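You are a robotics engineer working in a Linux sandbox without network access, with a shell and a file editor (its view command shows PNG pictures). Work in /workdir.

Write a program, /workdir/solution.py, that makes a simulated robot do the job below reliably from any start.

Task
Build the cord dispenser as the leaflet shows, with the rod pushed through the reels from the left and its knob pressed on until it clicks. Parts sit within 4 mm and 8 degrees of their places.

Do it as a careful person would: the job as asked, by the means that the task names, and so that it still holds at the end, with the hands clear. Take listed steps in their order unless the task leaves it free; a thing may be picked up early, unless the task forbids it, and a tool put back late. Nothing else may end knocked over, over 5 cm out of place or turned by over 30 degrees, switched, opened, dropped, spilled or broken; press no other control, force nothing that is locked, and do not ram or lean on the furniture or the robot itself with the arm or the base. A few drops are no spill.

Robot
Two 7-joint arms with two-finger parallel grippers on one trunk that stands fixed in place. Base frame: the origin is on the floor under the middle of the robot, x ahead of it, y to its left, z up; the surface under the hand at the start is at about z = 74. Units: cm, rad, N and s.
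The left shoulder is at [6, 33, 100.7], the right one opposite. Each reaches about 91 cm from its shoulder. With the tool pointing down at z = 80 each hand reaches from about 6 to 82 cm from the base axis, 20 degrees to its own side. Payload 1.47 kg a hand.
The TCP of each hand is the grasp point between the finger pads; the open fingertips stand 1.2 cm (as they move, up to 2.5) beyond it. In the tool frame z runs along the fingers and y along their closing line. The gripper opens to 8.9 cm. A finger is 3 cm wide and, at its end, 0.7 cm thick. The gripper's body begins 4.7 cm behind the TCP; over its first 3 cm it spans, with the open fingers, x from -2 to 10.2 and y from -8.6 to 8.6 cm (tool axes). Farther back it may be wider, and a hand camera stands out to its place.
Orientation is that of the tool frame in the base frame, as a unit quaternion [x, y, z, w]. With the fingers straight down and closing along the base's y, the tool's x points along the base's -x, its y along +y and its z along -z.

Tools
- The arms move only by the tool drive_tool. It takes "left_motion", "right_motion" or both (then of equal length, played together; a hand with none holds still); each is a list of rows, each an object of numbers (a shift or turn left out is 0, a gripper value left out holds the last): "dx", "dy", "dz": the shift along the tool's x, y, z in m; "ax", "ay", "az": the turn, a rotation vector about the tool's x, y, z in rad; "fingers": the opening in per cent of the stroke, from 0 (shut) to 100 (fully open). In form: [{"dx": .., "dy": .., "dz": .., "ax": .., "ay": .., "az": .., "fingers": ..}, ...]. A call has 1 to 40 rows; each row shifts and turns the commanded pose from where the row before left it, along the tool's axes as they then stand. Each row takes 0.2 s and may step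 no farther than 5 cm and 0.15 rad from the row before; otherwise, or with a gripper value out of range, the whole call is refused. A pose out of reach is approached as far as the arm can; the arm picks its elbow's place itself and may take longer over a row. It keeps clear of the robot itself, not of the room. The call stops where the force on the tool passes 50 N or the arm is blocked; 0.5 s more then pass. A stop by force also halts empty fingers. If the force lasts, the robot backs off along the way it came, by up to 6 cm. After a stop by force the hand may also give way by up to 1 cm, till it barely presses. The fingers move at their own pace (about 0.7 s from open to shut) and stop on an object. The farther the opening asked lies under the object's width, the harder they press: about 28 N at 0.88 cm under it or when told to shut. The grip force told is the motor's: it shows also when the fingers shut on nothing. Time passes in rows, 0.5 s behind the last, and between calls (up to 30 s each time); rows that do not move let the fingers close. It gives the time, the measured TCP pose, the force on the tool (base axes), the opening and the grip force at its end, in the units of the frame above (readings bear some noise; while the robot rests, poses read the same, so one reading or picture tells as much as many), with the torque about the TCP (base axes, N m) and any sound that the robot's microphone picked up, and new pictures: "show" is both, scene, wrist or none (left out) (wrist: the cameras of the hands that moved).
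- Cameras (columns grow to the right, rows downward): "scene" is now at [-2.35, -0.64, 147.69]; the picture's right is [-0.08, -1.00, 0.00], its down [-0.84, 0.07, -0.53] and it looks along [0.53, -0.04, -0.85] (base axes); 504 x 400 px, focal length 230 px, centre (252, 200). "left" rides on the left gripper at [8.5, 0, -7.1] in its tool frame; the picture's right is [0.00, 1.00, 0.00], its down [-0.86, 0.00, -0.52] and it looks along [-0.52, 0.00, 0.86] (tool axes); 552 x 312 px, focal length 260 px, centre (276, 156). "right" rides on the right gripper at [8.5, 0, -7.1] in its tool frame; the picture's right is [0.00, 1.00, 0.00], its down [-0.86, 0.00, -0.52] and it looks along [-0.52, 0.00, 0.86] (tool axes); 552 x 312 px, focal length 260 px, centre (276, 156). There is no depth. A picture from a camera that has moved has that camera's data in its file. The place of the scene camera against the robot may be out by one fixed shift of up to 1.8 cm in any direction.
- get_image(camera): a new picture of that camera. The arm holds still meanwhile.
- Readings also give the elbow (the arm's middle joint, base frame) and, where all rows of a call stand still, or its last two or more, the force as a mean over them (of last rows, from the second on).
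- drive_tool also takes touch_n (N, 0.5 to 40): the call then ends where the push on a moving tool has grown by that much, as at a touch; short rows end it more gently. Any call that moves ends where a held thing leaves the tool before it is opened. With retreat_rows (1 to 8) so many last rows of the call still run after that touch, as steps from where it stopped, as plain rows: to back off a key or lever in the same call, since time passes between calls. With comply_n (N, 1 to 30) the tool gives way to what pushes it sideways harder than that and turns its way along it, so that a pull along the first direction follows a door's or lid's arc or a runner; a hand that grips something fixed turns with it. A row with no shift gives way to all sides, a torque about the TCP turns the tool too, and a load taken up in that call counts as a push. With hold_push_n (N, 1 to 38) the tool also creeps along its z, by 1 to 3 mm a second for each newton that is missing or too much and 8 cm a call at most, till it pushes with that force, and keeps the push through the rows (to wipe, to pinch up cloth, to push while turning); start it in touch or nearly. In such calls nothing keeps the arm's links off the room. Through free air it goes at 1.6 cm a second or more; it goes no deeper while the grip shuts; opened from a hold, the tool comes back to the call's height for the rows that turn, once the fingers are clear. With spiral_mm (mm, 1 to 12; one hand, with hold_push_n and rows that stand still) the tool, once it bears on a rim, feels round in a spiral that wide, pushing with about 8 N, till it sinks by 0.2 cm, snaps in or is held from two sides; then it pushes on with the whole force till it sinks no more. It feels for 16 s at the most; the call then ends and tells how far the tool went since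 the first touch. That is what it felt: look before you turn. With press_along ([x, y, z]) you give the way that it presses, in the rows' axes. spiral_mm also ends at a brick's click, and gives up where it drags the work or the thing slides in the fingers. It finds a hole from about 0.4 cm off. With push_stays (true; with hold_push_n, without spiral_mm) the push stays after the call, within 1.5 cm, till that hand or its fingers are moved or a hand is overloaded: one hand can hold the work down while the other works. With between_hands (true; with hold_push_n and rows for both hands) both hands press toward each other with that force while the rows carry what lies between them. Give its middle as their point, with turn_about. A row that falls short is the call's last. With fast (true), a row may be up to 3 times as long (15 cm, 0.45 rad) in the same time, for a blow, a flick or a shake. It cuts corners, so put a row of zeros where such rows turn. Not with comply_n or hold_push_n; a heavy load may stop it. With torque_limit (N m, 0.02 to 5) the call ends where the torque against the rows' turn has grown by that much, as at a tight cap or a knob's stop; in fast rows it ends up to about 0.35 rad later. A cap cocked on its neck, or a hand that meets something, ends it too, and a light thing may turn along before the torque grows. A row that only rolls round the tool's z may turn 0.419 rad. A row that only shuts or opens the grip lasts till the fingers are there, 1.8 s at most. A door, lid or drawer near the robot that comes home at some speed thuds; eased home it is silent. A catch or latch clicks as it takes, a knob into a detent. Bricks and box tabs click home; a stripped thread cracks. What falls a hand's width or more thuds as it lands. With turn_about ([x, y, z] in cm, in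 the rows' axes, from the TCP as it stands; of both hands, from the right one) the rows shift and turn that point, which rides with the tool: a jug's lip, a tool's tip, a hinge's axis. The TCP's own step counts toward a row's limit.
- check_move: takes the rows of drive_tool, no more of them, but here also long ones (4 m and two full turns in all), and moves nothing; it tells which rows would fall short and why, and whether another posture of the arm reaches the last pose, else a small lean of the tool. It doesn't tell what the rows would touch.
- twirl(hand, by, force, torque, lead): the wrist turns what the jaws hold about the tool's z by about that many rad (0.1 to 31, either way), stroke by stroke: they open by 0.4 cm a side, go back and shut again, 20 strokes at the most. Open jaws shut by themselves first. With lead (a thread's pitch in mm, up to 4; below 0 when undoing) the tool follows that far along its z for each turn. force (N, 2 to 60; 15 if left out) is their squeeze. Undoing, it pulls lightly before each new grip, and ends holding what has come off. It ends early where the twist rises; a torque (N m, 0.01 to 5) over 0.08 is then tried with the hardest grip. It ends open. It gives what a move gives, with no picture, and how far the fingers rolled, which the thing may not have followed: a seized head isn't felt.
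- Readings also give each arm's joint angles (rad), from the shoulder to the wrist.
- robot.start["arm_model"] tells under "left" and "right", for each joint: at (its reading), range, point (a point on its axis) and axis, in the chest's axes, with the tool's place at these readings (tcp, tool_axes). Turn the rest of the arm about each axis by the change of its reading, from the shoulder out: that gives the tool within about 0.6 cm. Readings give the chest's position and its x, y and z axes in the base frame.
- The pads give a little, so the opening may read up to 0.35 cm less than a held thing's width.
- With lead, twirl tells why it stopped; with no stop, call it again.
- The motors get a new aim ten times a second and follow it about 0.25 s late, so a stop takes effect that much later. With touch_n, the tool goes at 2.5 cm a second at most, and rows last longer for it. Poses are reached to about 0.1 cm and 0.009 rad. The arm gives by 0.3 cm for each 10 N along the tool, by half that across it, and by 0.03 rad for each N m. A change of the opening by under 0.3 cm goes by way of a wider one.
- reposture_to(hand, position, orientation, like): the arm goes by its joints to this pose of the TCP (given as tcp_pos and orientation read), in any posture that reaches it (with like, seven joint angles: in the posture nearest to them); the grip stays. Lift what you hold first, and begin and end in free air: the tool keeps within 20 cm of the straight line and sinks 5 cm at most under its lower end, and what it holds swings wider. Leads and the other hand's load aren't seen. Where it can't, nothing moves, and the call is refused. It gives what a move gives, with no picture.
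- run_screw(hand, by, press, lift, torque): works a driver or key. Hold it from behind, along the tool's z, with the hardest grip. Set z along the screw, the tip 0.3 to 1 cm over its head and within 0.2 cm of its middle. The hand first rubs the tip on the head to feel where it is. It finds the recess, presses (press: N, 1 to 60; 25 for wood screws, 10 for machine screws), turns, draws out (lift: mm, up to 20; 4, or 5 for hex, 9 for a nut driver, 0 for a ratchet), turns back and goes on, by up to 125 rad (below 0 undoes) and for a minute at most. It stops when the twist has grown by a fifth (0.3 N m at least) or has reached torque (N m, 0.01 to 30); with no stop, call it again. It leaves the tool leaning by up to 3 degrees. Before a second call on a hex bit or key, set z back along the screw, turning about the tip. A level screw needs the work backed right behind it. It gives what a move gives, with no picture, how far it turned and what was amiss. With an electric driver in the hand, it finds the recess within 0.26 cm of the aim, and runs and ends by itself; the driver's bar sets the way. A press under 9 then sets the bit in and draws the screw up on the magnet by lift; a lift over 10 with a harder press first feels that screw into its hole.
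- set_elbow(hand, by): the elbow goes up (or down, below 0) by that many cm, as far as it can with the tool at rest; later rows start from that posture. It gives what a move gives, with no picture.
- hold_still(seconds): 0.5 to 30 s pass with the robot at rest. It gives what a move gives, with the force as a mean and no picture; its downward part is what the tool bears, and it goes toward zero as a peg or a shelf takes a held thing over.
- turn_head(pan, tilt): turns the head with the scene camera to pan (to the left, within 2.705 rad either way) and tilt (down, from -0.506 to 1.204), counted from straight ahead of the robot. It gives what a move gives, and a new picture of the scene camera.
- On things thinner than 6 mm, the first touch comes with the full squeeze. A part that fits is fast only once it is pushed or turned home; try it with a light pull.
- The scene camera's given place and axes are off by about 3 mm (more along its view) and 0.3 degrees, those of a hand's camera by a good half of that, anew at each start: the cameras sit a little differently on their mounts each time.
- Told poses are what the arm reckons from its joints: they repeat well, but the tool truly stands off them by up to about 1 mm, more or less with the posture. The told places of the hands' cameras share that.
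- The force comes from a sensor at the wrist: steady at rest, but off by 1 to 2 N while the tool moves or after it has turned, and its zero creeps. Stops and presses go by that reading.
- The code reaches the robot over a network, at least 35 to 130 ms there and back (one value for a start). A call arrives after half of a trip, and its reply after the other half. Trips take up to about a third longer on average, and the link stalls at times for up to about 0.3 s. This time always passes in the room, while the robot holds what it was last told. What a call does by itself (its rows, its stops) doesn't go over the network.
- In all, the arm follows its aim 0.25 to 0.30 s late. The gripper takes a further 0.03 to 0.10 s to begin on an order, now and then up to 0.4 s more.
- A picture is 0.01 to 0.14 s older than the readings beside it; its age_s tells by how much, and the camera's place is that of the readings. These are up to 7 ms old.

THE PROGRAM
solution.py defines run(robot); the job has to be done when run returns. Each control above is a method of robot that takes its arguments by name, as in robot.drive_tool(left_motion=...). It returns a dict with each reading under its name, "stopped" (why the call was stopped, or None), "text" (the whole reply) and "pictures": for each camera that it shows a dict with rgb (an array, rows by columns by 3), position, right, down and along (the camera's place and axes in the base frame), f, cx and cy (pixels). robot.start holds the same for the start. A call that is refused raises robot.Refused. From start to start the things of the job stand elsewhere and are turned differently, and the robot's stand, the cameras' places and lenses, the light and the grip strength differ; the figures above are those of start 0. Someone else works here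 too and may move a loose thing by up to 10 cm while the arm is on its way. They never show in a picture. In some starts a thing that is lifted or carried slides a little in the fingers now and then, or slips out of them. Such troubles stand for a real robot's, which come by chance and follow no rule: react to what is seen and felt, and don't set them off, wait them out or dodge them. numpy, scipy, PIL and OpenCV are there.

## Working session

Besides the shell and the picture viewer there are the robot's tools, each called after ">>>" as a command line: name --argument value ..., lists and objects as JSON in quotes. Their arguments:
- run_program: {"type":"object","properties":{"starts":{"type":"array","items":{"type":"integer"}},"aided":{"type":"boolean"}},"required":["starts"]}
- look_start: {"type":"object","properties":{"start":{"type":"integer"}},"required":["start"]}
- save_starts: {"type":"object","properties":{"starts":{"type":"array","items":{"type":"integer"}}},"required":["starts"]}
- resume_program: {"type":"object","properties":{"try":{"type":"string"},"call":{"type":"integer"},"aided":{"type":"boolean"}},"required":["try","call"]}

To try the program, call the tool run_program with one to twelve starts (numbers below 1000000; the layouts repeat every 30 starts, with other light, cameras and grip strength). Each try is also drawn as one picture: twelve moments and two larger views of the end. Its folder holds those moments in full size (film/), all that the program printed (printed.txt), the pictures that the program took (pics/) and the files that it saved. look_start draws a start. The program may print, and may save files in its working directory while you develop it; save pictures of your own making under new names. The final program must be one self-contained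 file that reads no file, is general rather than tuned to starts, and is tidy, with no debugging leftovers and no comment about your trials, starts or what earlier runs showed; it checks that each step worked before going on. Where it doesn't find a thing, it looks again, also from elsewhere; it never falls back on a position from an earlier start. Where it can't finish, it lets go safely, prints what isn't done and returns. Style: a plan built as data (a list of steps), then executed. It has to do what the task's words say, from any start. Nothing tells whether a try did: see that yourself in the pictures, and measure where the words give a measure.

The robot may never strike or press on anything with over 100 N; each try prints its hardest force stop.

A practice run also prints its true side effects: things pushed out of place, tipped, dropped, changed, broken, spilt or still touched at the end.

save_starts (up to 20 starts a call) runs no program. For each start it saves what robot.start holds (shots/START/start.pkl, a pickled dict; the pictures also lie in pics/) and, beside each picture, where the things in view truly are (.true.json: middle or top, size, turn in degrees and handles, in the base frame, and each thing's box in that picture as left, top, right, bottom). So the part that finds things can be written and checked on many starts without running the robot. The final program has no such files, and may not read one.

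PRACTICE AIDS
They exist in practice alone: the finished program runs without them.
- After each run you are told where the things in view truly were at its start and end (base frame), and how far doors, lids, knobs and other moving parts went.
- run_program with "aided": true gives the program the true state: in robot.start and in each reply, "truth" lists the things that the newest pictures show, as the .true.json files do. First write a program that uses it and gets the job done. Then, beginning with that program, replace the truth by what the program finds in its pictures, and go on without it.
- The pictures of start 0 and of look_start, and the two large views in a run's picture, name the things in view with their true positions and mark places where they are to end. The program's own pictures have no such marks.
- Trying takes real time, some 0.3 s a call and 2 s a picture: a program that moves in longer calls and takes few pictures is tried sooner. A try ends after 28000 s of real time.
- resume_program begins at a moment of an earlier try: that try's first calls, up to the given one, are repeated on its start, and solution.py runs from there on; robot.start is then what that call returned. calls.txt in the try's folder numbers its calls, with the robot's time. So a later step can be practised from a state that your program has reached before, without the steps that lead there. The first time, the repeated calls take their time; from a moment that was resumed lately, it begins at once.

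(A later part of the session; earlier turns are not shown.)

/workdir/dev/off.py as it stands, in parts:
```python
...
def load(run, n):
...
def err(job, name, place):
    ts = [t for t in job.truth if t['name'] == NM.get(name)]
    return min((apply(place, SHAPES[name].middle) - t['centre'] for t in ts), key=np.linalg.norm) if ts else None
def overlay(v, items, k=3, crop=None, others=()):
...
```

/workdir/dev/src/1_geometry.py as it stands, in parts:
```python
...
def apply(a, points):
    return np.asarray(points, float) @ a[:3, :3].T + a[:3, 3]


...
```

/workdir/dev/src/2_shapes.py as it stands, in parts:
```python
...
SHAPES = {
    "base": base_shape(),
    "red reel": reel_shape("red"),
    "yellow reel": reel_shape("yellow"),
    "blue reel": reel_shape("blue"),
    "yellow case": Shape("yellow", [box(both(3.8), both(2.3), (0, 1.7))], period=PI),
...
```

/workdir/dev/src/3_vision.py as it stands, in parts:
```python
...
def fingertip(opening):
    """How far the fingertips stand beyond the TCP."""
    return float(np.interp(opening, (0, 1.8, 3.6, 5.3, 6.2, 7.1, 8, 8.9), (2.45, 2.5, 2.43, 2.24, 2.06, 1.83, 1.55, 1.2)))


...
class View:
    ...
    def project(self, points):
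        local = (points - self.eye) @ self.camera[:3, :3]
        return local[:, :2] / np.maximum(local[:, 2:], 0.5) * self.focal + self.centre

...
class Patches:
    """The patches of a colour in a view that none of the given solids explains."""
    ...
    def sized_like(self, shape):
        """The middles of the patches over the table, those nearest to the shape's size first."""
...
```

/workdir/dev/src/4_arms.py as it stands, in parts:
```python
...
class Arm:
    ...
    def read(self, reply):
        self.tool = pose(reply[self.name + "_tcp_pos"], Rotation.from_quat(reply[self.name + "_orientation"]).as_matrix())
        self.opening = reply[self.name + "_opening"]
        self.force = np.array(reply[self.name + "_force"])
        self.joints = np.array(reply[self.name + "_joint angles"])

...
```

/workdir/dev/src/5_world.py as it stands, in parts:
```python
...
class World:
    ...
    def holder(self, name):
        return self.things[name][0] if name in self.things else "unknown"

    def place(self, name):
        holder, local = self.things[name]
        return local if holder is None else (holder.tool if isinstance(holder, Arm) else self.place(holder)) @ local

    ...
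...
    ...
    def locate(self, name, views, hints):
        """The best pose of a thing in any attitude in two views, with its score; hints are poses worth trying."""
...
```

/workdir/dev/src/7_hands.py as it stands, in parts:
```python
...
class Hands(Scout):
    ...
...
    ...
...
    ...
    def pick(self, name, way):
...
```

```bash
        if arm.side * tool[1, 2] > 0.2 or (arm.side * tool[1, 0] < -0.7 and name != "base"):
            return None
        joints = arm.solve(tool)
        room = self.world.room([(tool, hand_blocks(grip.width))], [name, "base"])
        return None if joints is None or room < 0.1 else (1 / min(room, 2.5) + 0.2 * abs(joints[6]), joints[6])

    def seating_ways(self, name, base):
        """Ways, with their costs, to get a part into a grip that seats it, by one hand or by both."""
        part, place = PARTS[name], self.world.place(name)
        for fitter, grip in itertools.product(self.body.arms, part.grips):
            fitting = self.fit_posture(fitter, name, grip, base)
            if fitting is None or self.world.load(fitter):
                continue
            picks = [(fitter, grip)] + [(self.body.other(fitter), other) for other in part.helps
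                                        if self.meeting_axes(fitter, grip, other) is not None]
            for (picker, pick), likeness in itertools.product(picks, part.likenesses):
                if picking := self.pick_posture(picker, name, place @ likeness @ pick.tool, pick.width):
                    cost = picking[0] + fitting[0] + (0.2 * abs(picking[2] - fitting[1]) if picker is fitter else 4)
                    yield cost, Way(likeness, picker, pick, picking[1], fitter, grip)

    def loose_ways(self, name):
        """Ways, with their costs, to lift a part from an awkward place and put it down in the open."""
        shape, place = SHAPES[name], self.world.place(name)
        down, arm = -place[2, :3], self.free_arm(place[:3, 3])
        pinches = [pinch for pinch in PARTS[name].pinches if abs(pinch[1] @ down) < (0.72 if shape.period else 0.3)]
        for (middle, closing, width), lean, aside in itertools.product(pinches, (0, 0.4, -0.4, 0.75, -0.75), (0, 1, -1)):
            approach = apply(turn(closing, lean), unit(down - closing * (closing @ down)))
            start = middle + aside * np.cross(closing, approach)
            shallowest = ((shape.corners - start) @ approach).min() + 0.5 if shape.period else 0.3
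            for sense in (1, -1):
                for depth in np.arange(min(shallowest + 1.2, 1), shallowest - 0.01, -0.15):
                    pick, = grips(start + depth * approach, approach, closing, width, [sense])
                    if picking := self.pick_posture(arm, name, place @ pick.tool, width):
                        cost = picking[0] + self.settling(name, place, place @ pick.tool)[0] + abs(aside) + shallowest - depth
                        yield cost + 0.3 * np.linalg.norm(middle - shape.middle), Way(UPRIGHT, arm, pick, picking[1], None, None)
                        break

    def choose_way(self, name, base):
        cost, way = min(self.seating_ways(name, base), key=first, default=(np.inf, None))
        if cost > 19:
            cost, way = min([(cost - 10, way), *self.loose_ways(name)], key=first)
        if way is None:
            raise Trouble(f"there is no way to take hold of the {name}")
        return way

    def sight(self, name, view):
        """Measures a part that is about to be taken, and forgets it if the view shows that it is gone."""
        world = self.world
        if name not in world.observe(view) and world.known(name):
            if world.holder(name) is None:
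                world.follow(name, view, 0.3)
            else:
                guess = world.place(name)
                if world.holder(name) == "rest":
                    guess = shift(z=TABLE + ON_REST[name][2, 3] - guess[2, 3]) @ guess
                score, place = world.fit(name, guess, [view], ON_TABLE * (0.1, 0.1, 0.3, 1, 1, 0.1))
                if score is not None and score > PLAUSIBLE:
                    world.put(name, place, world.holder(name))
                elif score is not None and score < GONE:
                    world.forget(name)
        if not world.known(name):
            raise Trouble(f"the {name} is not where it was")

    def close_on(self, arm, name, grip, opening):
        self.body.set_fingers(arm, 0)
        if not -0.75 < arm.opening - grip.width < 0.35:
            self.body.set_fingers(arm, opening)
            self.body.drive(arm, [arm.aim @ shift(z=-HOVER)])
            raise Trouble(f"the fingers did not close on the {name}")
        self.world.things[name], self.grip[name] = (arm, inverse(grip.tool)), grip

    def pick(self, name, way):
        """Takes a part up, unless it turns out to lie elsewhere, so that the way has to be chosen anew."""
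        arm, world = way.picker, self.world
        if gap(self.body.other(arm).tool, world.place(name)) < 24:
            self.park(self.body.other(arm))
        world.put(name, world.place(name) @ way.likeness, world.holder(name))
        thought = world.place(name)
        self.travel(arm, thought @ way.pick.tool @ shift(z=-HOVER), way.opening)
        self.sight(name, self.look(arm))
        goal = world.place(name) @ way.pick.tool
        if not alike(world.place(name), thought, 1.2, 0.2):
            return
        self.missed.append(goal)
        try:
            self.body.move(arm, goal @ shift(z=2 - HOVER))
            self.descend(arm, goal, 0.4)
            score, place = world.fit(name, world.place(name), [self.look(arm)])
            if score is not None and (score < GONE or not alike(place, world.place(name), 0.6, 0.15)):
                self.body.move(arm, goal @ shift(z=-HOVER))
                raise Trouble(f"the {name} is not between the fingers")
            self.close_on(arm, name, way.pick, way.opening)
        except Trouble:
            world.forget(name)
            raise
        self.missed.pop()
        self.way[name] = way
        self.body.drive(arm, self.way_out(arm, name), step=1.0)

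    def way_out(self, arm, name):
        """Waypoints that lift a part clear; the rod is first drawn out of the base if its tip is in there."""
        tool, world = arm.aim, self.world
        if name == "rod" and world.known("base"):
            x, y, z = apply(inverse(world.place("base")) @ world.place(name), ROD_LENGTH * Z)
            if abs(x) < WALL_X + 0.3 and np.hypot(y - AXLE_Y, z - AXLE_Z) < 1.3:
                tool = pose(-(x + WALL_X + 0.8) * world.place(name)[:3, 2]) @ tool
        return [tool, shift(z=2.5) @ tool]

    def holds(self, arm, name):
        return -0.75 < arm.opening - self.grip[name].width < 0.35

    def check_held(self, arm, name, views):
        """Measures how a part sits in the fingers. One view shows whether it has slid, two show where it is."""
        world, before, middle = self.world, self.world.place(name), SHAPES[name].middle
        if not self.holds(arm, name):
            raise Trouble(f"the {name} has slipped out")
        gripped, local = inverse(self.grip[name].tool), world.things[name][1]
        pitch = turn_between(UPRIGHT, local @ inverse(gripped))[1]
        centre = apply(local, middle)

        def tried(x, z, swing, spread=IN_FINGERS):
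            axes = turn(Y, pitch + swing) @ gripped
            at = centre + (x, 0, z)
            at[1] = apply(gripped, middle)[1]
            guess = arm.tool @ pose(at - apply(axes, middle)) @ axes
            score, place = world.fit(name, guess, views, spread, arm.tool[:3, :3], (3, 2, 1.5))
            change = np.linalg.norm(apply(place, middle) - apply(before, middle))
            return (score or 0) - 0.04 * change - 0.1 * angle(before, place), place

        score, place = tried(0, 0, 0, IN_FINGERS if len(views) > 1 else AT_REST)
        if score < SURE or not alike(place, before, 0.15, 0.025):
            starts = itertools.product((-0.8, -0.4, 0, 0.4, 0.8), (-0.8, -0.4, 0, 0.4, 0.8, 1.3), (-0.15, 0, 0.15))
            score, place = max((tried(*start) for start in starts), key=first)
        elif len(views) == 1:
            return
        if score < GONE:
            raise Trouble(f"the {name} is not seen in the fingers")
        world.put(name, place, arm)

    @staticmethod
    def meeting_axes(taker, taking, giving):
        """The part's turn at which two hands in these grips lean toward each other; None if they would clash."""
        if separation([(taking.tool, hand_blocks(wide(taking)))], [(giving.tool, hand_blocks(wide(giving)))]) < 0.1:
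            return None
        a, b = taking.tool[:3, 2], giving.tool[:3, 2]
        down, left = unit(a + b), unit(b - a) * taker.side
        return turn(X, 0.26 * taker.side) @ inverse(pose(axes=np.column_stack([np.cross(left, -down), left, -down])))

    def meeting_place(self, name, way):
        """A low place over a free patch of the table, beside the base, where both hands can hold the part."""
        axes, base = self.meeting_axes(way.fitter, way.grip, way.pick), self.world.place("base")
        near = np.array([min(base[0, 3], 56), base[1, 3] - 16 * way.fitter.side])
        spots = self.world.open_spots(name, near, 6)[:60]
        for height, spot in itertools.product((9, 11, 14, 17, 20), spots):
            place = shift(*spot, TABLE + height) @ axes
            holds = ((way.picker, place @ way.pick.tool), (way.fitter, place @ way.grip.tool))
            poses = [(arm, tool @ shift(z=back)) for arm, tool in holds for back in (0, -HOVER)]
            hands = [(tool, hand_blocks(STROKE)) for _, tool in poses]
            if (lowest(hands) > TABLE + 4 and self.world.room(hands, [name]) > 2.5
                    and all(arm.solve(tool) is not None for arm, tool in poses)):
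                return place
        raise Trouble(f"there is no room to pass the {name} on")

    def pass_on(self, name, way):
        """Hands a part over in the air."""
        giver, taker, world = way.picker, way.fitter, self.world
        self.travel(giver, self.meeting_place(name, way) @ way.pick.tool)
        self.check_held(giver, name, [self.look(giver)])
        self.travel(taker, world.place(name) @ way.grip.tool @ shift(z=-HOVER), wide(way.grip), firm=True)
        for back in (-3.0, 0.0):
            score, place = world.fit(name, world.place(name), [self.look(taker)], LOOSE * 0.3)
            if (score or 0) < PLAUSIBLE:
                self.body.move(taker, taker.aim @ shift(z=-4))
                raise Trouble(f"the {taker.name} hand does not see the {name}")
            world.put(name, place, giver)
            self.descend(taker, place @ way.grip.tool @ shift(z=back))
        self.close_on(taker, name, way.grip, wide(way.grip))
        self.body.set_fingers(giver, wide(way.pick))
        self.body.move(giver, giver.aim @ shift(z=-HOVER))

    def settling(self, name, place, tool):
        """The turn that lets a part, held like this, settle in a stance from which it can be taken; and its cost."""
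        shape, options = SHAPES[name], []
        hand = corners_of([(tool, hand_blocks(2.0))])
        for (rank, stance), likeness in itertools.product(enumerate(shape.stances), PARTS[name].likenesses):
            up = place[:3, :3] @ (stance @ inverse(likeness))[2, :3]
            axis, swing = unit(np.cross(up, Z) + 1e-9), np.arccos(np.clip(up[2], -1, 1))
            for share in (1, 0.8, 0.6, 0.4, 0):
                spin = turn(axis, share * swing)
                depth = apply(spin @ place, shape.corners)[:, 2].min() - apply(spin, hand)[:, 2].min()
                if share == 0 or ((spin @ tool)[2, 2] < -0.64 and depth < 0.6):
                    options.append((1.5 * rank + swing + 6 * (1 - share) * swing, spin))
                    break
        return min(options, key=first)

    def put_down(self, name):
        """Puts a held part down in the open, to be looked for again."""
        world, arm = self.world, self.world.holder(name)
        level = self.settling(name, world.place(name), arm.tool)[1] @ arm.tool
        middle = apply(level @ world.things[name][1], SHAPES[name].middle)
        spots = world.open_spots(name, arm.tool[:3, 3], SHAPES[name].radius + 4)[:40]
        for spot, yaw in itertools.product(spots, (0, 1.5, -1.5, 3)):
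            goal = shift(*spot, TABLE) @ turn(Z, yaw) @ pose(-middle) @ level
            goal = shift(z=TABLE - lowest(self.loaded(arm, goal))) @ goal
            if (world.room(self.loaded(arm, goal, wide(self.grip[name])), [name]) > 1.5
                    and all(arm.solve(shift(z=up) @ goal) is not None for up in (0, HOVER))):
                break
        else:
            raise Trouble(f"there is no room to put the {name} down")
        self.travel(arm, shift(z=3) @ goal)
        self.body.drive(arm, [shift(z=-0.8) @ goal], step=0.3, touch_n=3)
        self.body.drive(arm, [shift(z=0.15) @ arm.aim])
        world.forget(name)
        self.body.set_fingers(arm, wide(self.grip[name]))
        self.body.move(arm, arm.aim @ shift(z=-HOVER), step=2)

    def fetch(self, name, base):
        """Gets a part into a grip that seats it in the base at that pose, and gives the arm."""
        for _ in range(8):
            holder, way = self.world.holder(name), self.way.get(name)
            if not isinstance(holder, Arm):
                self.find(name)
                self.pick(name, self.choose_way(name, base))
            elif way.fitter is None:
                self.put_down(name)
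            elif holder is not way.fitter:
                self.pass_on(name, way)
            else:
                return holder
        raise Trouble(f"the {name} could not be brought into the right grip")

    def let_go(self, arm, name, holder, spread=1.2):
        """Opens the fingers a little, leaves the part with its new holder and draws the hand back."""
        self.world.put(name, self.world.place(name), holder)
        self.body.set_fingers(arm, min(self.grip[name].width + spread, STROKE))
        self.body.move(arm, shift(z=HOVER) @ arm.aim, step=2.5, still=1)

    def recover(self, put_down):
        """After trouble: notes what the fingers have lost, lifts both hands clear and, if asked, empties them."""
        for arm in self.body.arms:
            for name in self.world.load(arm):
                if not self.holds(arm, name):
                    self.world.forget(name)
        for arm in self.body.arms:
            rise = CRUISE - lowest(self.loaded(arm, arm.tool))
            if rise > 0.5 and gap(*[arm.tool for arm in self.body.arms]) > 12:
                self.body.drive(arm, [shift(z=rise) @ arm.aim], step=2)
        for arm in self.body.arms if put_down else ():
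            for name in self.world.load(arm):
                self.put_down(name)
E
cat > dev/src/8_job.py <<'E'


# ---------------------------------------------------------------- the job

LEFT_STROKE = box((-29, 0), both(3.5, AXLE_Y), (3.4, 12))
RIGHT_STROKE = box((0, 20), both(9, AXLE_Y), (3.4, 12))
HEADROOM = box(both(16), both(9, AXLE_Y), (7, 16))


def upright_on_table(place):
    return shift(*place[:2, 3], TABLE) @ turn(Z, heading(place))


class Job(Hands):
    """The steps of the leaflet, each with a test of whether it is done."""

    def suits_base(self, place, margin):
        """Whether the base faces the robot at this pose, with room for the hands where they still have to go."""
        world = self.world
        strokes = [HEADROOM] + [LEFT_STROKE] * (not self.is_seated("rod")) + [RIGHT_STROKE] * (not self.knob_clicked())
        fixed = [(world.place(name), SHAPES[name].blocks) for name in world.load(None)
                 if name != "base" and name not in world.fallen]
        return (abs(wrap(heading(place) + PI / 2)) < 0.3 + 0.1 * (margin < 0) and place[1, 3] < world.wall - 33 - min(margin, 0)
                and separation([(place, SHAPES["base"].blocks[:3])], world.solids(["base"])) > margin
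                and separation([(place, strokes)], fixed) > min(margin, 0.2))

    def base_spot(self):
        """The nearest place that suits the base."""
        now = upright_on_table(self.world.place("base"))

        def cost(place):
            return (gap(place, now) + 0.5 * np.hypot(place[0, 3] - 47, place[1, 3])
                    + 12 * abs(wrap(heading(place) + PI / 2)))

        spots = [shift(now[0, 3] + x, now[1, 3] + y, TABLE) @ turn(Z, yaw - PI / 2)
                 for x in range(-8, 9, 2) for y in range(-12, 13, 2) for yaw in (0, -0.2, 0.2)]
        for margin, place in itertools.product((3.0, 1.5, 0.4), sorted(spots, key=cost)):
            if place[0, 3] > self.world.front + 5 and self.suits_base(place, margin):
                return place
        raise Trouble("there is no free place for the base")

    def base_ready(self):
        world = self.world
        if world.holder("base") is not None or world.place("base")[2, 2] < 0.998:
            return False
        return self.is_seated("comb") or self.suits_base(world.place("base"), -0.8 if world.load("base") else -0.1)

    def set_base(self):
        """Stands the base with its pins toward the robot and with room along its axle."""
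        world = self.world
        self.find("base")
        if self.base_ready():
            return
        if world.holder("base") is None:
            self.recover(put_down=True)
        arm = self.fetch("base", self.base_spot())
        self.travel(arm, shift(z=3) @ self.base_spot() @ self.grip["base"].tool)
        view = self.look(arm)
        self.check_held(arm, "base", [view])
        world.observe(view)
        goal = self.base_spot() @ inverse(world.things["base"][1])
        self.travel(arm, shift(z=2.5) @ goal)
        self.body.drive(arm, [shift(z=-0.6) @ goal], step=0.3, touch_n=4)
        self.let_go(arm, "base", None, 2)
        world.put("base", upright_on_table(world.place("base")))
        if "base" not in world.observe(self.look(arm)):
            raise Trouble("the base is not seen standing on the table")

    def tool_for(self, name, offset):
        """The tool's pose that puts the held part at its seat, shifted by offset along the base's axes."""
        return self.world.place("base") @ pose(offset) @ PARTS[name].seat @ inverse(self.world.things[name][1])

    def offset(self, name):
        return (inverse(self.world.place("base")) @ self.world.place(name))[:3, 3] - PARTS[name].seat[:3, 3]

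    def is_seated(self, name, slack=(0.45, 0.35, 0.35)):
        if self.world.holder(name) != "base":
            return False
        local, seat = self.world.things[name][1], PARTS[name].seat
        return bool((np.abs(local[:3, 3] - seat[:3, 3]) < slack).all()) and angle(local, seat) < 0.25

    def vantage(self, arm, target, slant, working):
        """A pose from which a hand sees a point of the base from its own side, turned by slant to front or back.

        It keeps clear of the solids in working.
        """
        base = self.world.place("base")
        for (distance, height), swing in itertools.product(((24, 0.6), (27, 0.62), (30, 0.65), (34, 0.65)),
                                                           (slant, -slant, 0.6 * slant)):
            out = apply(turn(Z, heading(base) + PI / 2 + arm.side * (PI / 2 + swing)) @ turn(Y, -height), X)
            tool = frame(apply(base, target) + distance * out, -out, np.cross(out, Z)) @ inverse(arm.mount)
            hand = [(tool, hand_blocks(STROKE))]
            if separation(hand, working) > 3 and self.world.room(hand) > 2 and arm.solve(tool) is not None:
                return tool
        return None

    def watch(self, arm, name, offsets, slant):
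        """Has the other hand watch the place where this one holds a part at these offsets from its seat."""
        watcher = self.body.other(arm)
        working = [solid for offset in offsets for solid in self.loaded(arm, self.tool_for(name, offset))]
        tool = self.vantage(watcher, (PARTS[name].seat[0, 3], AXLE_Y, 5), slant, working)
        if tool is None:
            self.park(watcher)
        elif not alike(watcher.tool, tool, 3.5, 0.15):
            self.travel(watcher, tool, STROKE, firm=True)

    def base_views(self, arm):
        """Both hands' views. The base is measured in this hand's if that shows it, and sets the other camera right."""
        world, views = self.world, [self.look(arm), self.look(self.body.other(arm))]
        shown = [view.shows(SHAPES["base"], world.place("base")) for view in views]
        lead, second = views if shown[0] > min(0.35, shown[1]) else views[::-1]
        if not world.follow("base", lead, 0.2):
            if not world.follow("base", second, 0.2):
                raise Trouble("the base is not where it was")
        elif second.shows(SHAPES["base"], world.place("base")) > 0.3:
            score, base = world.fit("base", world.place("base"), [second])
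            if (score or 0) > PLAUSIBLE:
                second.camera = world.place("base") @ inverse(base) @ second.camera
        return views

    def measure(self, arm, name):
        """Measures the held part against the base, and gives its offset from its seat."""
        self.check_held(arm, name, self.base_views(arm))
        return self.offset(name)

    def line_up(self, arm, name, stages, slant=0.3):
        """Brings the held part by sight through these offsets from its seat; the first lies above everything."""
        before = self.world.place("base")
        self.travel(arm, self.tool_for(name, stages[0]))
        self.watch(arm, name, stages + [0.4 * stages[-1]], slant)
        self.measure(arm, name)
        for goals in (stages[1:], stages[-1:], stages[-1:]):
            if not alike(self.world.place("base"), before, 1.5, 0.1):
                raise Trouble("the base has moved")
            if goals == stages[1:] if len(goals) > 1 else not alike(arm.tool, self.tool_for(name, goals[0]), 0.12, 0.015):
                for goal in goals:
                    self.descend(arm, self.tool_for(name, goal))
                self.measure(arm, name)

    def review(self, arm, name):
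        """Measures a part that has been left in the base, and forgets it if it is not seen there."""
        world, views = self.world, self.base_views(arm)
        fits = [world.fit(name, guess, views, LOOSE * 0.2) for guess in (world.place(name), world.place("base") @ PARTS[name].seat)]
        score, place = max(((score or 0, place) for score, place in fits), key=first)
        world.put(name, place, "base")
        if score < 0.5 * (GONE + PLAUSIBLE):
            world.forget(name)
            raise Trouble(f"the {name} is not seen in the base")

    @contextlib.contextmanager
    def way_back(self, arm):
        """On trouble within, the hand first returns to where it is now."""
        start = arm.aim
        try:
            yield
        except Trouble:
            self.body.drive(arm, [start], step=1.0)
            raise

    def get(self, name, done, base=UPRIGHT):
        """Finds a part and gives the arm that then holds it; None if it turns out to be where it should."""
        self.find(name)
        return None if done(name) else self.fetch(name, self.world.place("base") @ base)

    def lower_in(self, name, entry, guided, spread):
        """Lowers a part into its seat. It first meets the base at the height entry, and is guided from guided down."""
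        if not (arm := self.get(name, self.is_seated)):
            return
        self.line_up(arm, name, [max(entry + 2.5, 7) * Z, (entry + 0.5) * Z])
        self.body.move(arm, self.tool_for(name, (entry + 0.4) * Z))
        self.body.drive(arm, [self.tool_for(name, -0.4 * Z)], step=0.25, touch_n=5)
        if self.offset(name)[2] > guided:
            self.body.drive(arm, [arm.aim], still=2, hold_push_n=8, spiral_mm=3, press_along=(-arm.tool[2, :3]).tolist())
            arm.aim = arm.tool
        if self.offset(name)[2] > guided:
            raise Trouble(f"the {name} does not go down")
        self.let_go(arm, name, "base", spread)
        self.review(arm, name)

    def rod_started(self, name):
        if self.world.holder(name) != "base":
            return False
        local = self.world.things[name][1]
        x, y, z = apply(local, ROD_LENGTH * Z)
        return x > -3 and np.hypot(y - AXLE_Y, z - AXLE_Z) < 1 and local[0, 2] > 0.98

    def start_rod(self, name):
        """Feeds the rod through the left wall and the first reels, as far as the fingers on its shaft allow."""
        if not (arm := self.get(name, self.rod_started, shift(-8))):
            return
        before = -(ROD_LENGTH + 1.5) * X
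        self.line_up(arm, name, [before + 5 * Z, before, -(ROD_LENGTH + 0.6) * X], 1.1)
        self.body.move(arm, self.tool_for(name, -(ROD_LENGTH + 0.4) * X))
        fingers = apply(inverse(self.world.things[name][1]), (-1.5, 0, fingertip(1.0)))[2]
        with self.way_back(arm):
            for out in (13.5, fingers + 0.7):
                self.body.drive(arm, [self.tool_for(name, -out * X)], step=0.4, still=1, touch_n=10)
                if self.measure(arm, name)[0] < -out - 0.8:
                    raise Trouble("the rod does not go in")
        self.let_go(arm, name, "base", 1.5)

    def push_rod(self, name):
        """Takes the rod by its head and pushes it home."""
        world, arm = self.world, self.body.left
        self.travel(arm, shift(z=5) @ world.place(name) @ BY_HEAD.tool, wide(BY_HEAD))
        self.review(arm, name)
        if self.is_seated(name) or not self.rod_started(name):
            return
        self.descend(arm, world.place(name) @ BY_HEAD.tool)
        self.close_on(arm, name, BY_HEAD, wide(BY_HEAD))
        try:
            if self.offset(name)[0] > -4:
                self.body.drive(arm, [self.tool_for(name, -4 * X)], step=0.4, touch_n=10)
            for out in (3.5, -0.1):
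                self.measure(arm, name)
                self.body.drive(arm, [self.tool_for(name, -out * X)], step=0.4, still=1, touch_n=10)
        finally:
            self.let_go(arm, name, "base", 1.5)
        self.review(arm, name)

    def at_end(self, side, out):
        """The pose at which shut fingers touch the rod's head (side -1) or its knob (1), that much short of home."""
        tips = (side * (WALL_X + KNOB_LENGTH + 1.5 + out), AXLE_Y, AXLE_Z - 1.2)
        return self.world.place("base") @ grips(tips, -Z, Y, 0, [-side])[0].tool

    def back_rod(self):
        """Sets the left hand's shut fingers against the rod's head."""
        arm = self.body.left
        self.travel(arm, shift(z=5) @ self.at_end(-1, 1.2), 0, firm=True)
        self.descend(arm, self.at_end(-1, 1.2))
        self.body.drive(arm, [self.at_end(-1, 0)], step=0.3, touch_n=10)

    def leave_end(self, arm):
        aside = pose(-1.2 * arm.side * self.world.place("base")[:3, 0]) @ arm.aim
        self.body.move(arm, aside, shift(z=HOVER) @ aside)

    def press(self, arm, tool_at):
        """Presses the knob on in short steps until it clicks or the push gets hard."""
        heard, axle = len(self.body.sounds), self.world.place("base")[:3, 0]
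        for out in (0.5, 0.1, -0.2, -0.5, -0.8, -1.1, -1.4):
            reply = self.body.drive(arm, [tool_at(out)], step=0.2, still=1, touch_n=20)
            self.clicked |= any("snap" in sound or "click" in sound for sound in self.body.sounds[heard:])
            if self.clicked or reply["stopped"] or arm.force @ axle > 24:
                return

    def knob_started(self, name="knob"):
        return self.is_seated(name, (1.0, 0.4, 0.4))

    def knob_clicked(self, name="knob"):
        return self.clicked and self.knob_started(name)

    def start_knob(self, name):
        """Puts the knob on the rod's tip and presses it on, while the left hand backs the rod's head."""
        if not (arm := self.get(name, self.knob_started)):
            return
        self.clicked = False
        self.line_up(arm, name, [4 * X + 5 * Z, 4 * X, 2.4 * X], 1.1)
        with self.way_back(arm):
            self.back_rod()
            self.body.move(arm, self.tool_for(name, 2.0 * X))
            self.body.drive(arm, [self.tool_for(name, 0.7 * X)], step=0.2, still=1, touch_n=6)
            if self.offset(name)[0] > 1.1 or arm.force @ self.world.place("base")[:3, 0] > 5:
                raise Trouble("the knob does not go on the rod")
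        try:
            self.press(arm, lambda out: self.tool_for(name, out * X))
        finally:
            self.let_go(arm, name, "base", 1.5)
        self.leave_end(self.body.left)
        self.review(arm, name)

    def click_knob(self, name):
        """Presses on the knob's end with shut fingers, against the left hand."""
        arm = self.body.right
        self.travel(arm, shift(z=5) @ self.at_end(1, 2), 0)
        self.back_rod()
        self.descend(arm, self.at_end(1, 2))
        self.press(arm, lambda out: self.at_end(1, out))
        for hand in (arm, self.body.left):
            self.leave_end(hand)
        self.body.set_fingers(arm, STROKE)
        self.review(arm, name)

    def hands_clear(self):
        return all(arm.tool[2, 3] > TABLE + 20 and not self.world.load(arm) for arm in self.body.arms)

    def clear_hands(self):
        self.recover(put_down=True)
        for arm in self.body.arms:
            self.park(arm)

    clicked = False


Step = collections.namedtuple("Step", "outcome done action part details", defaults=((), ()))

PLAN = [
    Step("table looked over", Job.is_surveyed, Job.survey),
    Step("base standing with its pins toward the robot", Job.base_ready, Job.set_base),
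    Step("first divider in its slot", Job.is_seated, Job.lower_in, ("first divider",), (1.8, 1.1, 1.2)),
    Step("second divider in its slot", Job.is_seated, Job.lower_in, ("second divider",), (1.8, 1.1, 1.2)),
    Step("red reel in the left bay", Job.is_seated, Job.lower_in, ("red reel",), (4.4, 2.6, 1.2)),
    Step("yellow reel in the middle bay", Job.is_seated, Job.lower_in, ("yellow reel",), (3.5, 2.6, 1.2)),
    Step("blue reel in the right bay", Job.is_seated, Job.lower_in, ("blue reel",), (4.4, 2.6, 1.2)),
    Step("rod started from the left", Job.rod_started, Job.start_rod, ("rod",)),
    Step("rod pushed through the reels", Job.is_seated, Job.push_rod, ("rod",)),
    Step("knob on the rod", Job.knob_started, Job.start_knob, ("knob",)),
    Step("knob pressed on until it clicks", Job.knob_clicked, Job.click_knob, ("knob",)),
    Step("comb on its pins", Job.is_seated, Job.lower_in, ("comb",), (1.6, 0.9, 0.7)),
    Step("hands clear", Job.hands_clear, Job.clear_hands),
]
PATIENCE = 9


def run(robot):
    """Always works on the first step of the plan that is not done, so that it goes back where something came undone."""
    job, tries = Job(robot), collections.Counter()

    def undone():
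        return [step for step in PLAN if not step.done(job, *step.part)]

    while (steps := undone()) and tries[steps[0]] < PATIENCE:
        step = steps[0]
        tries[step] += 1
        try:
            step.action(job, *step.part, *step.details)
        except Trouble as trouble:
            print(f"Trouble on the way to '{step.outcome}': {trouble}.")
            with contextlib.suppress(Trouble):
                job.recover(put_down=tries[step] % 3 == 0)
    if undone():
        with contextlib.suppress(Trouble):
            job.clear_hands()
        print("Not done:", "; ".join(step.outcome for step in undone()))
E
cat > /tmp/e4.py <<'E'
exec(open('/workdir/dev/sub.py').read())
sub('5_world', '''    def forget(self, name):''', '''    def set_down(self, name, place):
        """Notes a part that lies on the table, or on the base and then turned as near to its seat as its looks allow."""
        if name != "base" and self.known("base"):
            base = self.place("base")
            if separation([(place, SHAPES[name].blocks)], [(base, [OVER_BASE])]) < 0:
                seat = base @ PARTS[name].seat
                return self.put(name, min((place @ same for same in PARTS[name].likenesses), key=lambda p: angle(p, seat)), "base")
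        return self.put(name, SHAPES[name].settled(place))

    def forget(self, name):''')
sub('5_world', 'WALL_GAP = 8.0\n', 'WALL_GAP = 8.0\nOVER_BASE = box(both(8), both(5.2), (FLOOR_Z, 12))\n')
sub('8_job', '''        for goals in (stages[1:], stages[-1:], stages[-1:]):
            if not alike(self.world.place("base"), before, 1.5, 0.1):
                raise Trouble("the base has moved")
            if goals == stages[1:] if len(goals) > 1 else not alike(arm.tool, self.tool_for(name, goals[0]), 0.12, 0.015):
''', '''        for goals in (stages[1:], stages[-1:], stages[-1:], []):
            if not alike(self.world.place("base"), before, 1.5, 0.1):
                raise Trouble("the base has moved")
            if goals and not alike(arm.tool, self.tool_for(name, goals[-1]), 0.12, 0.015):
''')
sub('8_job', '''
    clicked = False

''', '\n')
sub('8_job', '''    def suits_base(''', '''    def __init__(self, robot):
        super().__init__(robot)
        self.clicked = False

    def suits_base(''')
h='/workdir/dev/hooks.py'
sub(h, '''for _fn in ('fetch', 'choose_way', 'pick', 'pass_on', 'let_go', 'recover'): _trace(Hands, _fn)
for _fn in ('line_up', 'check_seated', 'watch'): _trace(Job, _fn)''', '''for _fn in ('fetch', 'choose_way', 'pick', 'pass_on', 'let_go', 'recover', 'put_down'): _trace(Hands, _fn)
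for _fn in ('line_up', 'review', 'watch'): _trace(Job, _fn)
_trace(Scout, 'hunt')
_locate = World.locate
def locate(self, name, views, hints):
    t0 = time.process_time(); _S['searching'] = True; s, p = _locate(self, name, views, hints); _S['searching'] = False
    for v in views: v.fits = [f for f in v.fits if f[0] != name] + ([(name, s, p, v.camera)] if p is not None else [])
    _log(f"    locate {name} {s:.2f}", '' if p is None else f"at {apply(p, SHAPES[name].middle)} up {p[2,:3]}{_err(name, p)}", f"cpu {time.process_time()-t0:.1f}"); return s, p
World.locate = locate
_cw = Hands.choose_way''')
sub(h, '''{r.picker.name}->{r.fitter.name} cpu''', '''{r.picker.name}->{r.fitter and r.fitter.name} z{(self.world.place(a[0]) @ r.likeness @ r.pick.tool)[:3,2]} w{r.pick.width} o{r.opening:.1f} cpu''')
sub(h, '''_init = Hands.__init__
def init(self, robot):
    _S['job'] = self; _init(self, robot)
Hands.__init__ = init''', '''_init = Job.__init__
def init(self, robot):
    _S['job'] = self; _init(self, robot)
Job.__init__ = init''')
sub(h, "start=_S['start'], step=_S.get('step'))", "start=_S['start'], step=_S.get('step'),\n                front=w.front, clicked=j.clicked, missed=list(j.missed), way={k: [x.name if isinstance(x, Arm) else tuple(x) if isinstance(x, Grip) else x for x in v] for k, v in j.way.items()})")
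sub(h, "        PLAN = PLAN[RESUME['step']:RESUME.get('stop')]\n", "        PLAN = PLAN[:RESUME.get('stop')]\n")
sub(h, "            if RESUME.get('first')", """            self.surveyed, w.front, self.clicked, self.missed = True, snap.get('front', 36), snap.get('clicked', False), snap.get('missed', [])
            self.way = {k: Way(*[arms[x] if isinstance(x, str) else Grip(*x) if isinstance(x, tuple) else x for x in v]) for k, v in snap.get('way', {}).items()}
            if RESUME.get('first')""")
sub(h, "Hands.__init__ = restore", "Job.__init__ = restore")
sub(h, "_S['step'] = i; _log(f\"=== step {i} {step.outcome} (after call {_S['N']})\"); return step.action(job, *a)", """_S['step'] = i; _log(f"=== step {i} {step.outcome} (after call {_S['N']})")
        try: return step.action(job, *a)
        except Trouble as e: _log(f"!!! {e}"); raise""")
sub(h, """        except Trouble as e: _log(f"< {fn} TROUBLE {e}"); raise\n""", "        finally: pass\n")
sub('/workdir/dev/resume.py', "step = int(sys.argv[3]) if len(sys.argv) > 3 else snap['step']\n", "step = snap['step']\n")
sub('/workdir/dev/resume.py', "stop=int(sys.argv[4]) if len(sys.argv) > 4 else None, first=sys.argv[5] if len(sys.argv) > 5 else None", "stop=int(sys.argv[3]) if len(sys.argv) > 3 else None, first=sys.argv[4] if len(sys.argv) > 4 else None")
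sub('/workdir/dev/resume.py', "[STEP [STOP [first-code]]]", "[STOP [first-code]]")
E
python /tmp/e4.py; dev/build.sh dev/hooks.py; export OMP_NUM_THREADS=1 OPENBLAS_NUM_THREADS=1; python -m pyflakes solution.py 2>&1 | head; grep -n "view\|truth\|TROUBLE\|slipped" runs/016_start1/dev.log | sed -n '1,40p' | cut -c1-100 | tr '\n' ';'; echo;  grep -n "view\|TROUBLE" runs/016_start3/dev.log | cut -c1-60 | tr '\n' ';'
```

```text
2010 solution.py
python3.13: No module named pyflakes
1:  view 1 left;2:  view 2 right;17:  view 3 left;22:  view 4 right;30:  view 5 left;35:  view 6 left;39:  view 7 left;43:  view 8 left;50:  view 9 left;58:  view 10 left;62:  view 11 left;66:  view 12 left;74:< line_up TROUBLE the part slipped out of the left hand;81:  view 13 right;90:  view 14 left;94:< choose_way TROUBLE there is no way to take hold of the first divider;95:< fetch TROUBLE there is no way to take hold of the first divider;99:< choose_way TROUBLE there is no way to take hold of the first divider;100:< fetch TROUBLE there is no way to take hold of the first divider;104:< choose_way TROUBLE there is no way to take hold of the first divider;105:< fetch TROUBLE there is no way to take hold of the first divider;
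1:  view 1 left;2:  view 2 right;16:  view 3 left;23:  view 4 right;32:  view 5 left;37:  view 6 left;41:  view 7 left;50:  view 8 left;53:  view 9 right;58:  view 10 left;61:  view 11 right;68:  view 12 left;71:  view 13 right;79:  view 14 left;81:  view 15 right;91:  view 16 left;95:  view 17 left;99:  view 18 left;106:< line_up TROUBLE the part slipped out of the left hand;115:  view 19 right;120:< choose_way TROUBLE there is no way to take hold of the;121:< fetch TROUBLE there is no way to take hold of the seco;125:< choose_way TROUBLE there is no way to take hold of the;126:< fetch TROUBLE there is no way to take hold of the seco;130:< choose_way TROUBLE there is no way to take hold of the;131:< fetch TROUBLE there is no way to take hold of the seco;
```

```bash
cd /workdir && export OMP_NUM_THREADS=1 OPENBLAS_NUM_THREADS=1; cat > /tmp/t1.py <<'E'
exec(open('/workdir/dev/off.py').read())
job,v2,arm=load('016_start1',14); _,v1,_=load('016_start1',13)
w=job.world; name='first divider'; w.things.pop(name,None); w.fallen.add(name); w.front=30
print([t for t in job.truth if t['name']=='divider'])
t0=time.time(); s,p=w.locate(name,[v1,v2],[]); print(s,apply(p,SHAPES[name].middle),p[2,:3],err(job,name,p),time.time()-t0)
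w.set_down(name,p); print(w.holder(name))
t0=time.time(); ways=list(job.seating_ways(name,w.place('base'))); print(len(ways),[round(c,1) for c,_ in ways],time.time()-t0)
t0=time.time(); ways=sorted(job.loose_ways(name),key=first); print(len(ways),time.time()-t0)
for c,x in ways[:5]: t=w.place(name)@x.pick.tool; print(round(c,1),x.pick.width,x.opening,t[:3,2],t[:3,1],apply(t,fingertip(x.pick.width)*Z))
c=(apply(p,SHAPES[name].middle),60)
cv2.imwrite('/tmp/m.jpg',np.hstack([overlay(v,[(name,p)],4,c) for v in (v1,v2)]))
E
python /tmp/t1.py
```

```text
[{'name': 'divider', 'centre': [44.9, 29.1, 76.6], 'size': [0.8, 5.7, 3.7], 'yaw': -129.0, 'tilt': 0, 'foot_top_z': [74.8, 78.5]}, {'name': 'divider', 'centre': [50.3, 12.0, 75.2], 'size': [0.8, 5.7, 3.7], 'yaw': -61.0, 'tilt': 90, 'foot_top_z': [74.0, 76.5]}]Traceback (most recent call last):
  File "/tmp/t1.py", line 5, in <module>
    t0=time.time(); s,p=w.locate(name,[v1,v2],[]); print(s,apply(p,SHAPES[name].middle),p[2,:3],err(job,name,p),time.time()-t0)
                                                           ~~~~~^^^^^^^^^^^^^^^^^^^^^^^
  File "<string>", line 55, in apply
TypeError: 'NoneType' object is not subscriptable
```

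View /tmp/m.jpg

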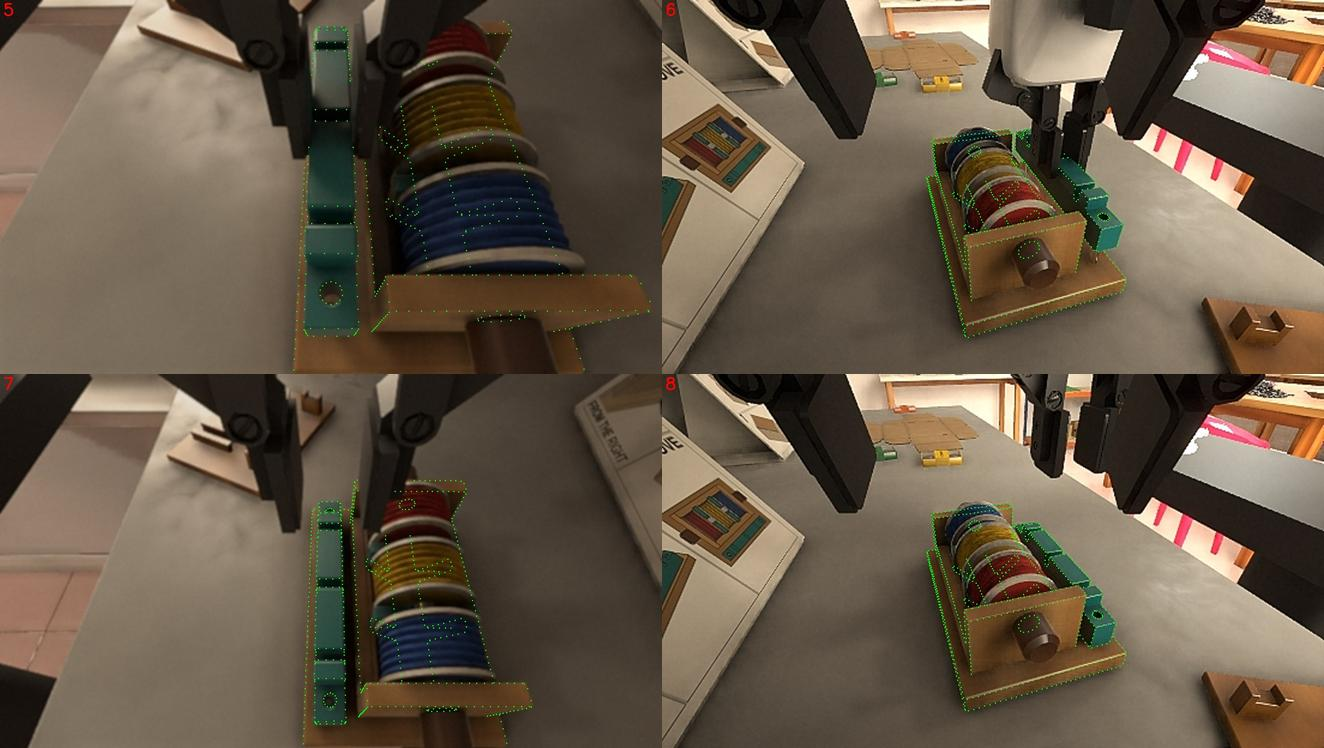

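```bash
cd /workdir && export OMP_NUM_THREADS=1 OPENBLAS_NUM_THREADS=1; cat > /tmp/t2.py <<'E'
exec(open('/workdir/dev/off.py').read())
job,v2,arm=load('016_start1',14); _,v1,_=load('016_start1',13)
w=job.world; name='first divider'; w.things.pop(name,None)
look=[(w.place(o),SHAPES[o].blocks) for o in ('comb','second divider','leaflet')]
ims=[]
for v in (v1,v2):
    p=Patches(v,'teal',look,1.0); print(v.eye,[c.round() for c in p.sized_like(SHAPES[name])], v.project(np.array([[50.3,12,75.2]])))
    ims.append(np.hstack([v.rgb[...,::-1],cv2.cvtColor((p.evidence*255).astype(np.uint8),cv2.COLOR_GRAY2BGR)]))
cv2.imwrite('/tmp/m.jpg',np.vstack(ims))
E
python /tmp/t2.py
```

```text
[ 53.33  -0.66 111.27] [] [[183.46 176.33]]
[ 41.87  13.93 111.57] [array([259., 219.])] [[261.67 215.47]]
```

View /tmp/m.jpg

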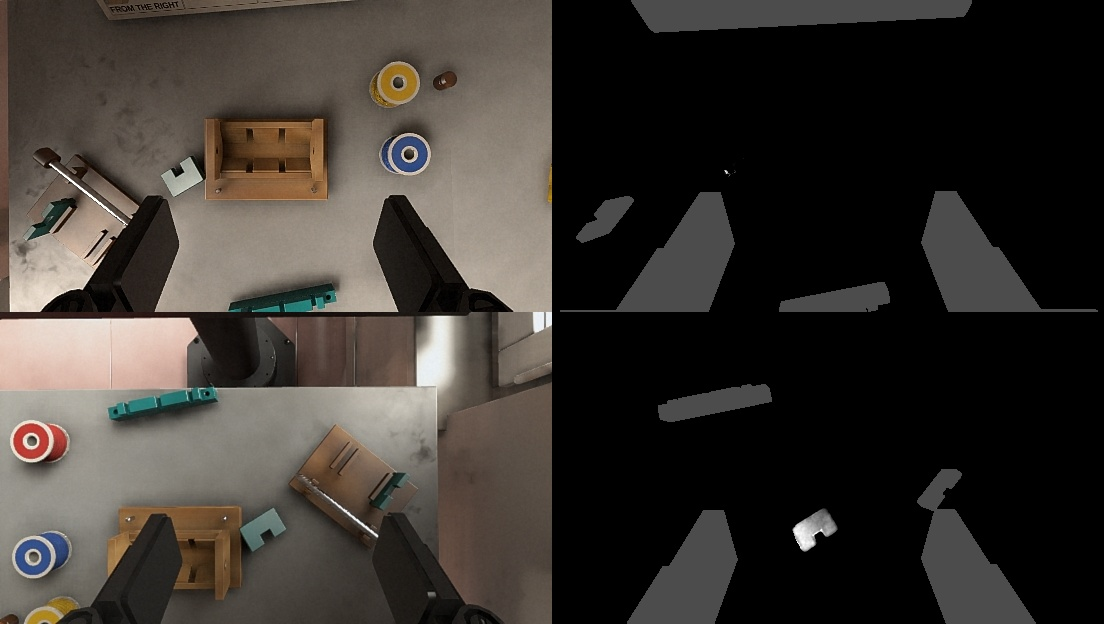

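```bash
cd /workdir && export OMP_NUM_THREADS=1 OPENBLAS_NUM_THREADS=1; cat > /tmp/t2.py <<'E'
exec(open('/workdir/dev/off.py').read())
ims=[]
for run,n,pt in (('016_start1',13,(50.3,12,75.2)),('016_start1',14,(50.3,12,75.2)),('016_start3',19,None),('017_start2',3,None),('017_start2',4,None),('016_start3',3,None)):
    job,v,arm=load(run,n)
    if pt:
        x,y=v.project(np.array([pt]))[0].astype(int); print(v.level, v.rgb[y+6,x-3], v.hsv[y+3:y+10,x-6:x].reshape(-1,3).mean(0), v.hsv[y+30:y+40,x-6:x].reshape(-1,3).mean(0))
    hue,sat,val=np.moveaxis(v.hsv,2,0)
    m=np.clip(np.minimum(hue-140,205-hue)/6+0.5,0,1)*np.clip((sat*val/v.level-0.07)/0.05+0.5,0,1)
    ims.append(np.hstack([v.rgb[...,::-1],cv2.cvtColor((m*255).astype(np.uint8),cv2.COLOR_GRAY2BGR)]))
cv2.imwrite('/tmp/m.jpg',cv2.resize(np.hstack([np.vstack(ims[:3]),np.vstack(ims[3:])]),None,fx=0.7,fy=0.7,interpolation=cv2.INTER_AREA))
E
python /tmp/t2.py
```

```text
96.4143295288086 [174 175 165] [196.53   0.14 182.81] [207.42   0.03 141.37]
104.52994537353516 [ 92 118 112] [187.85   0.29 117.37] [170.41   0.01  71.07]
```

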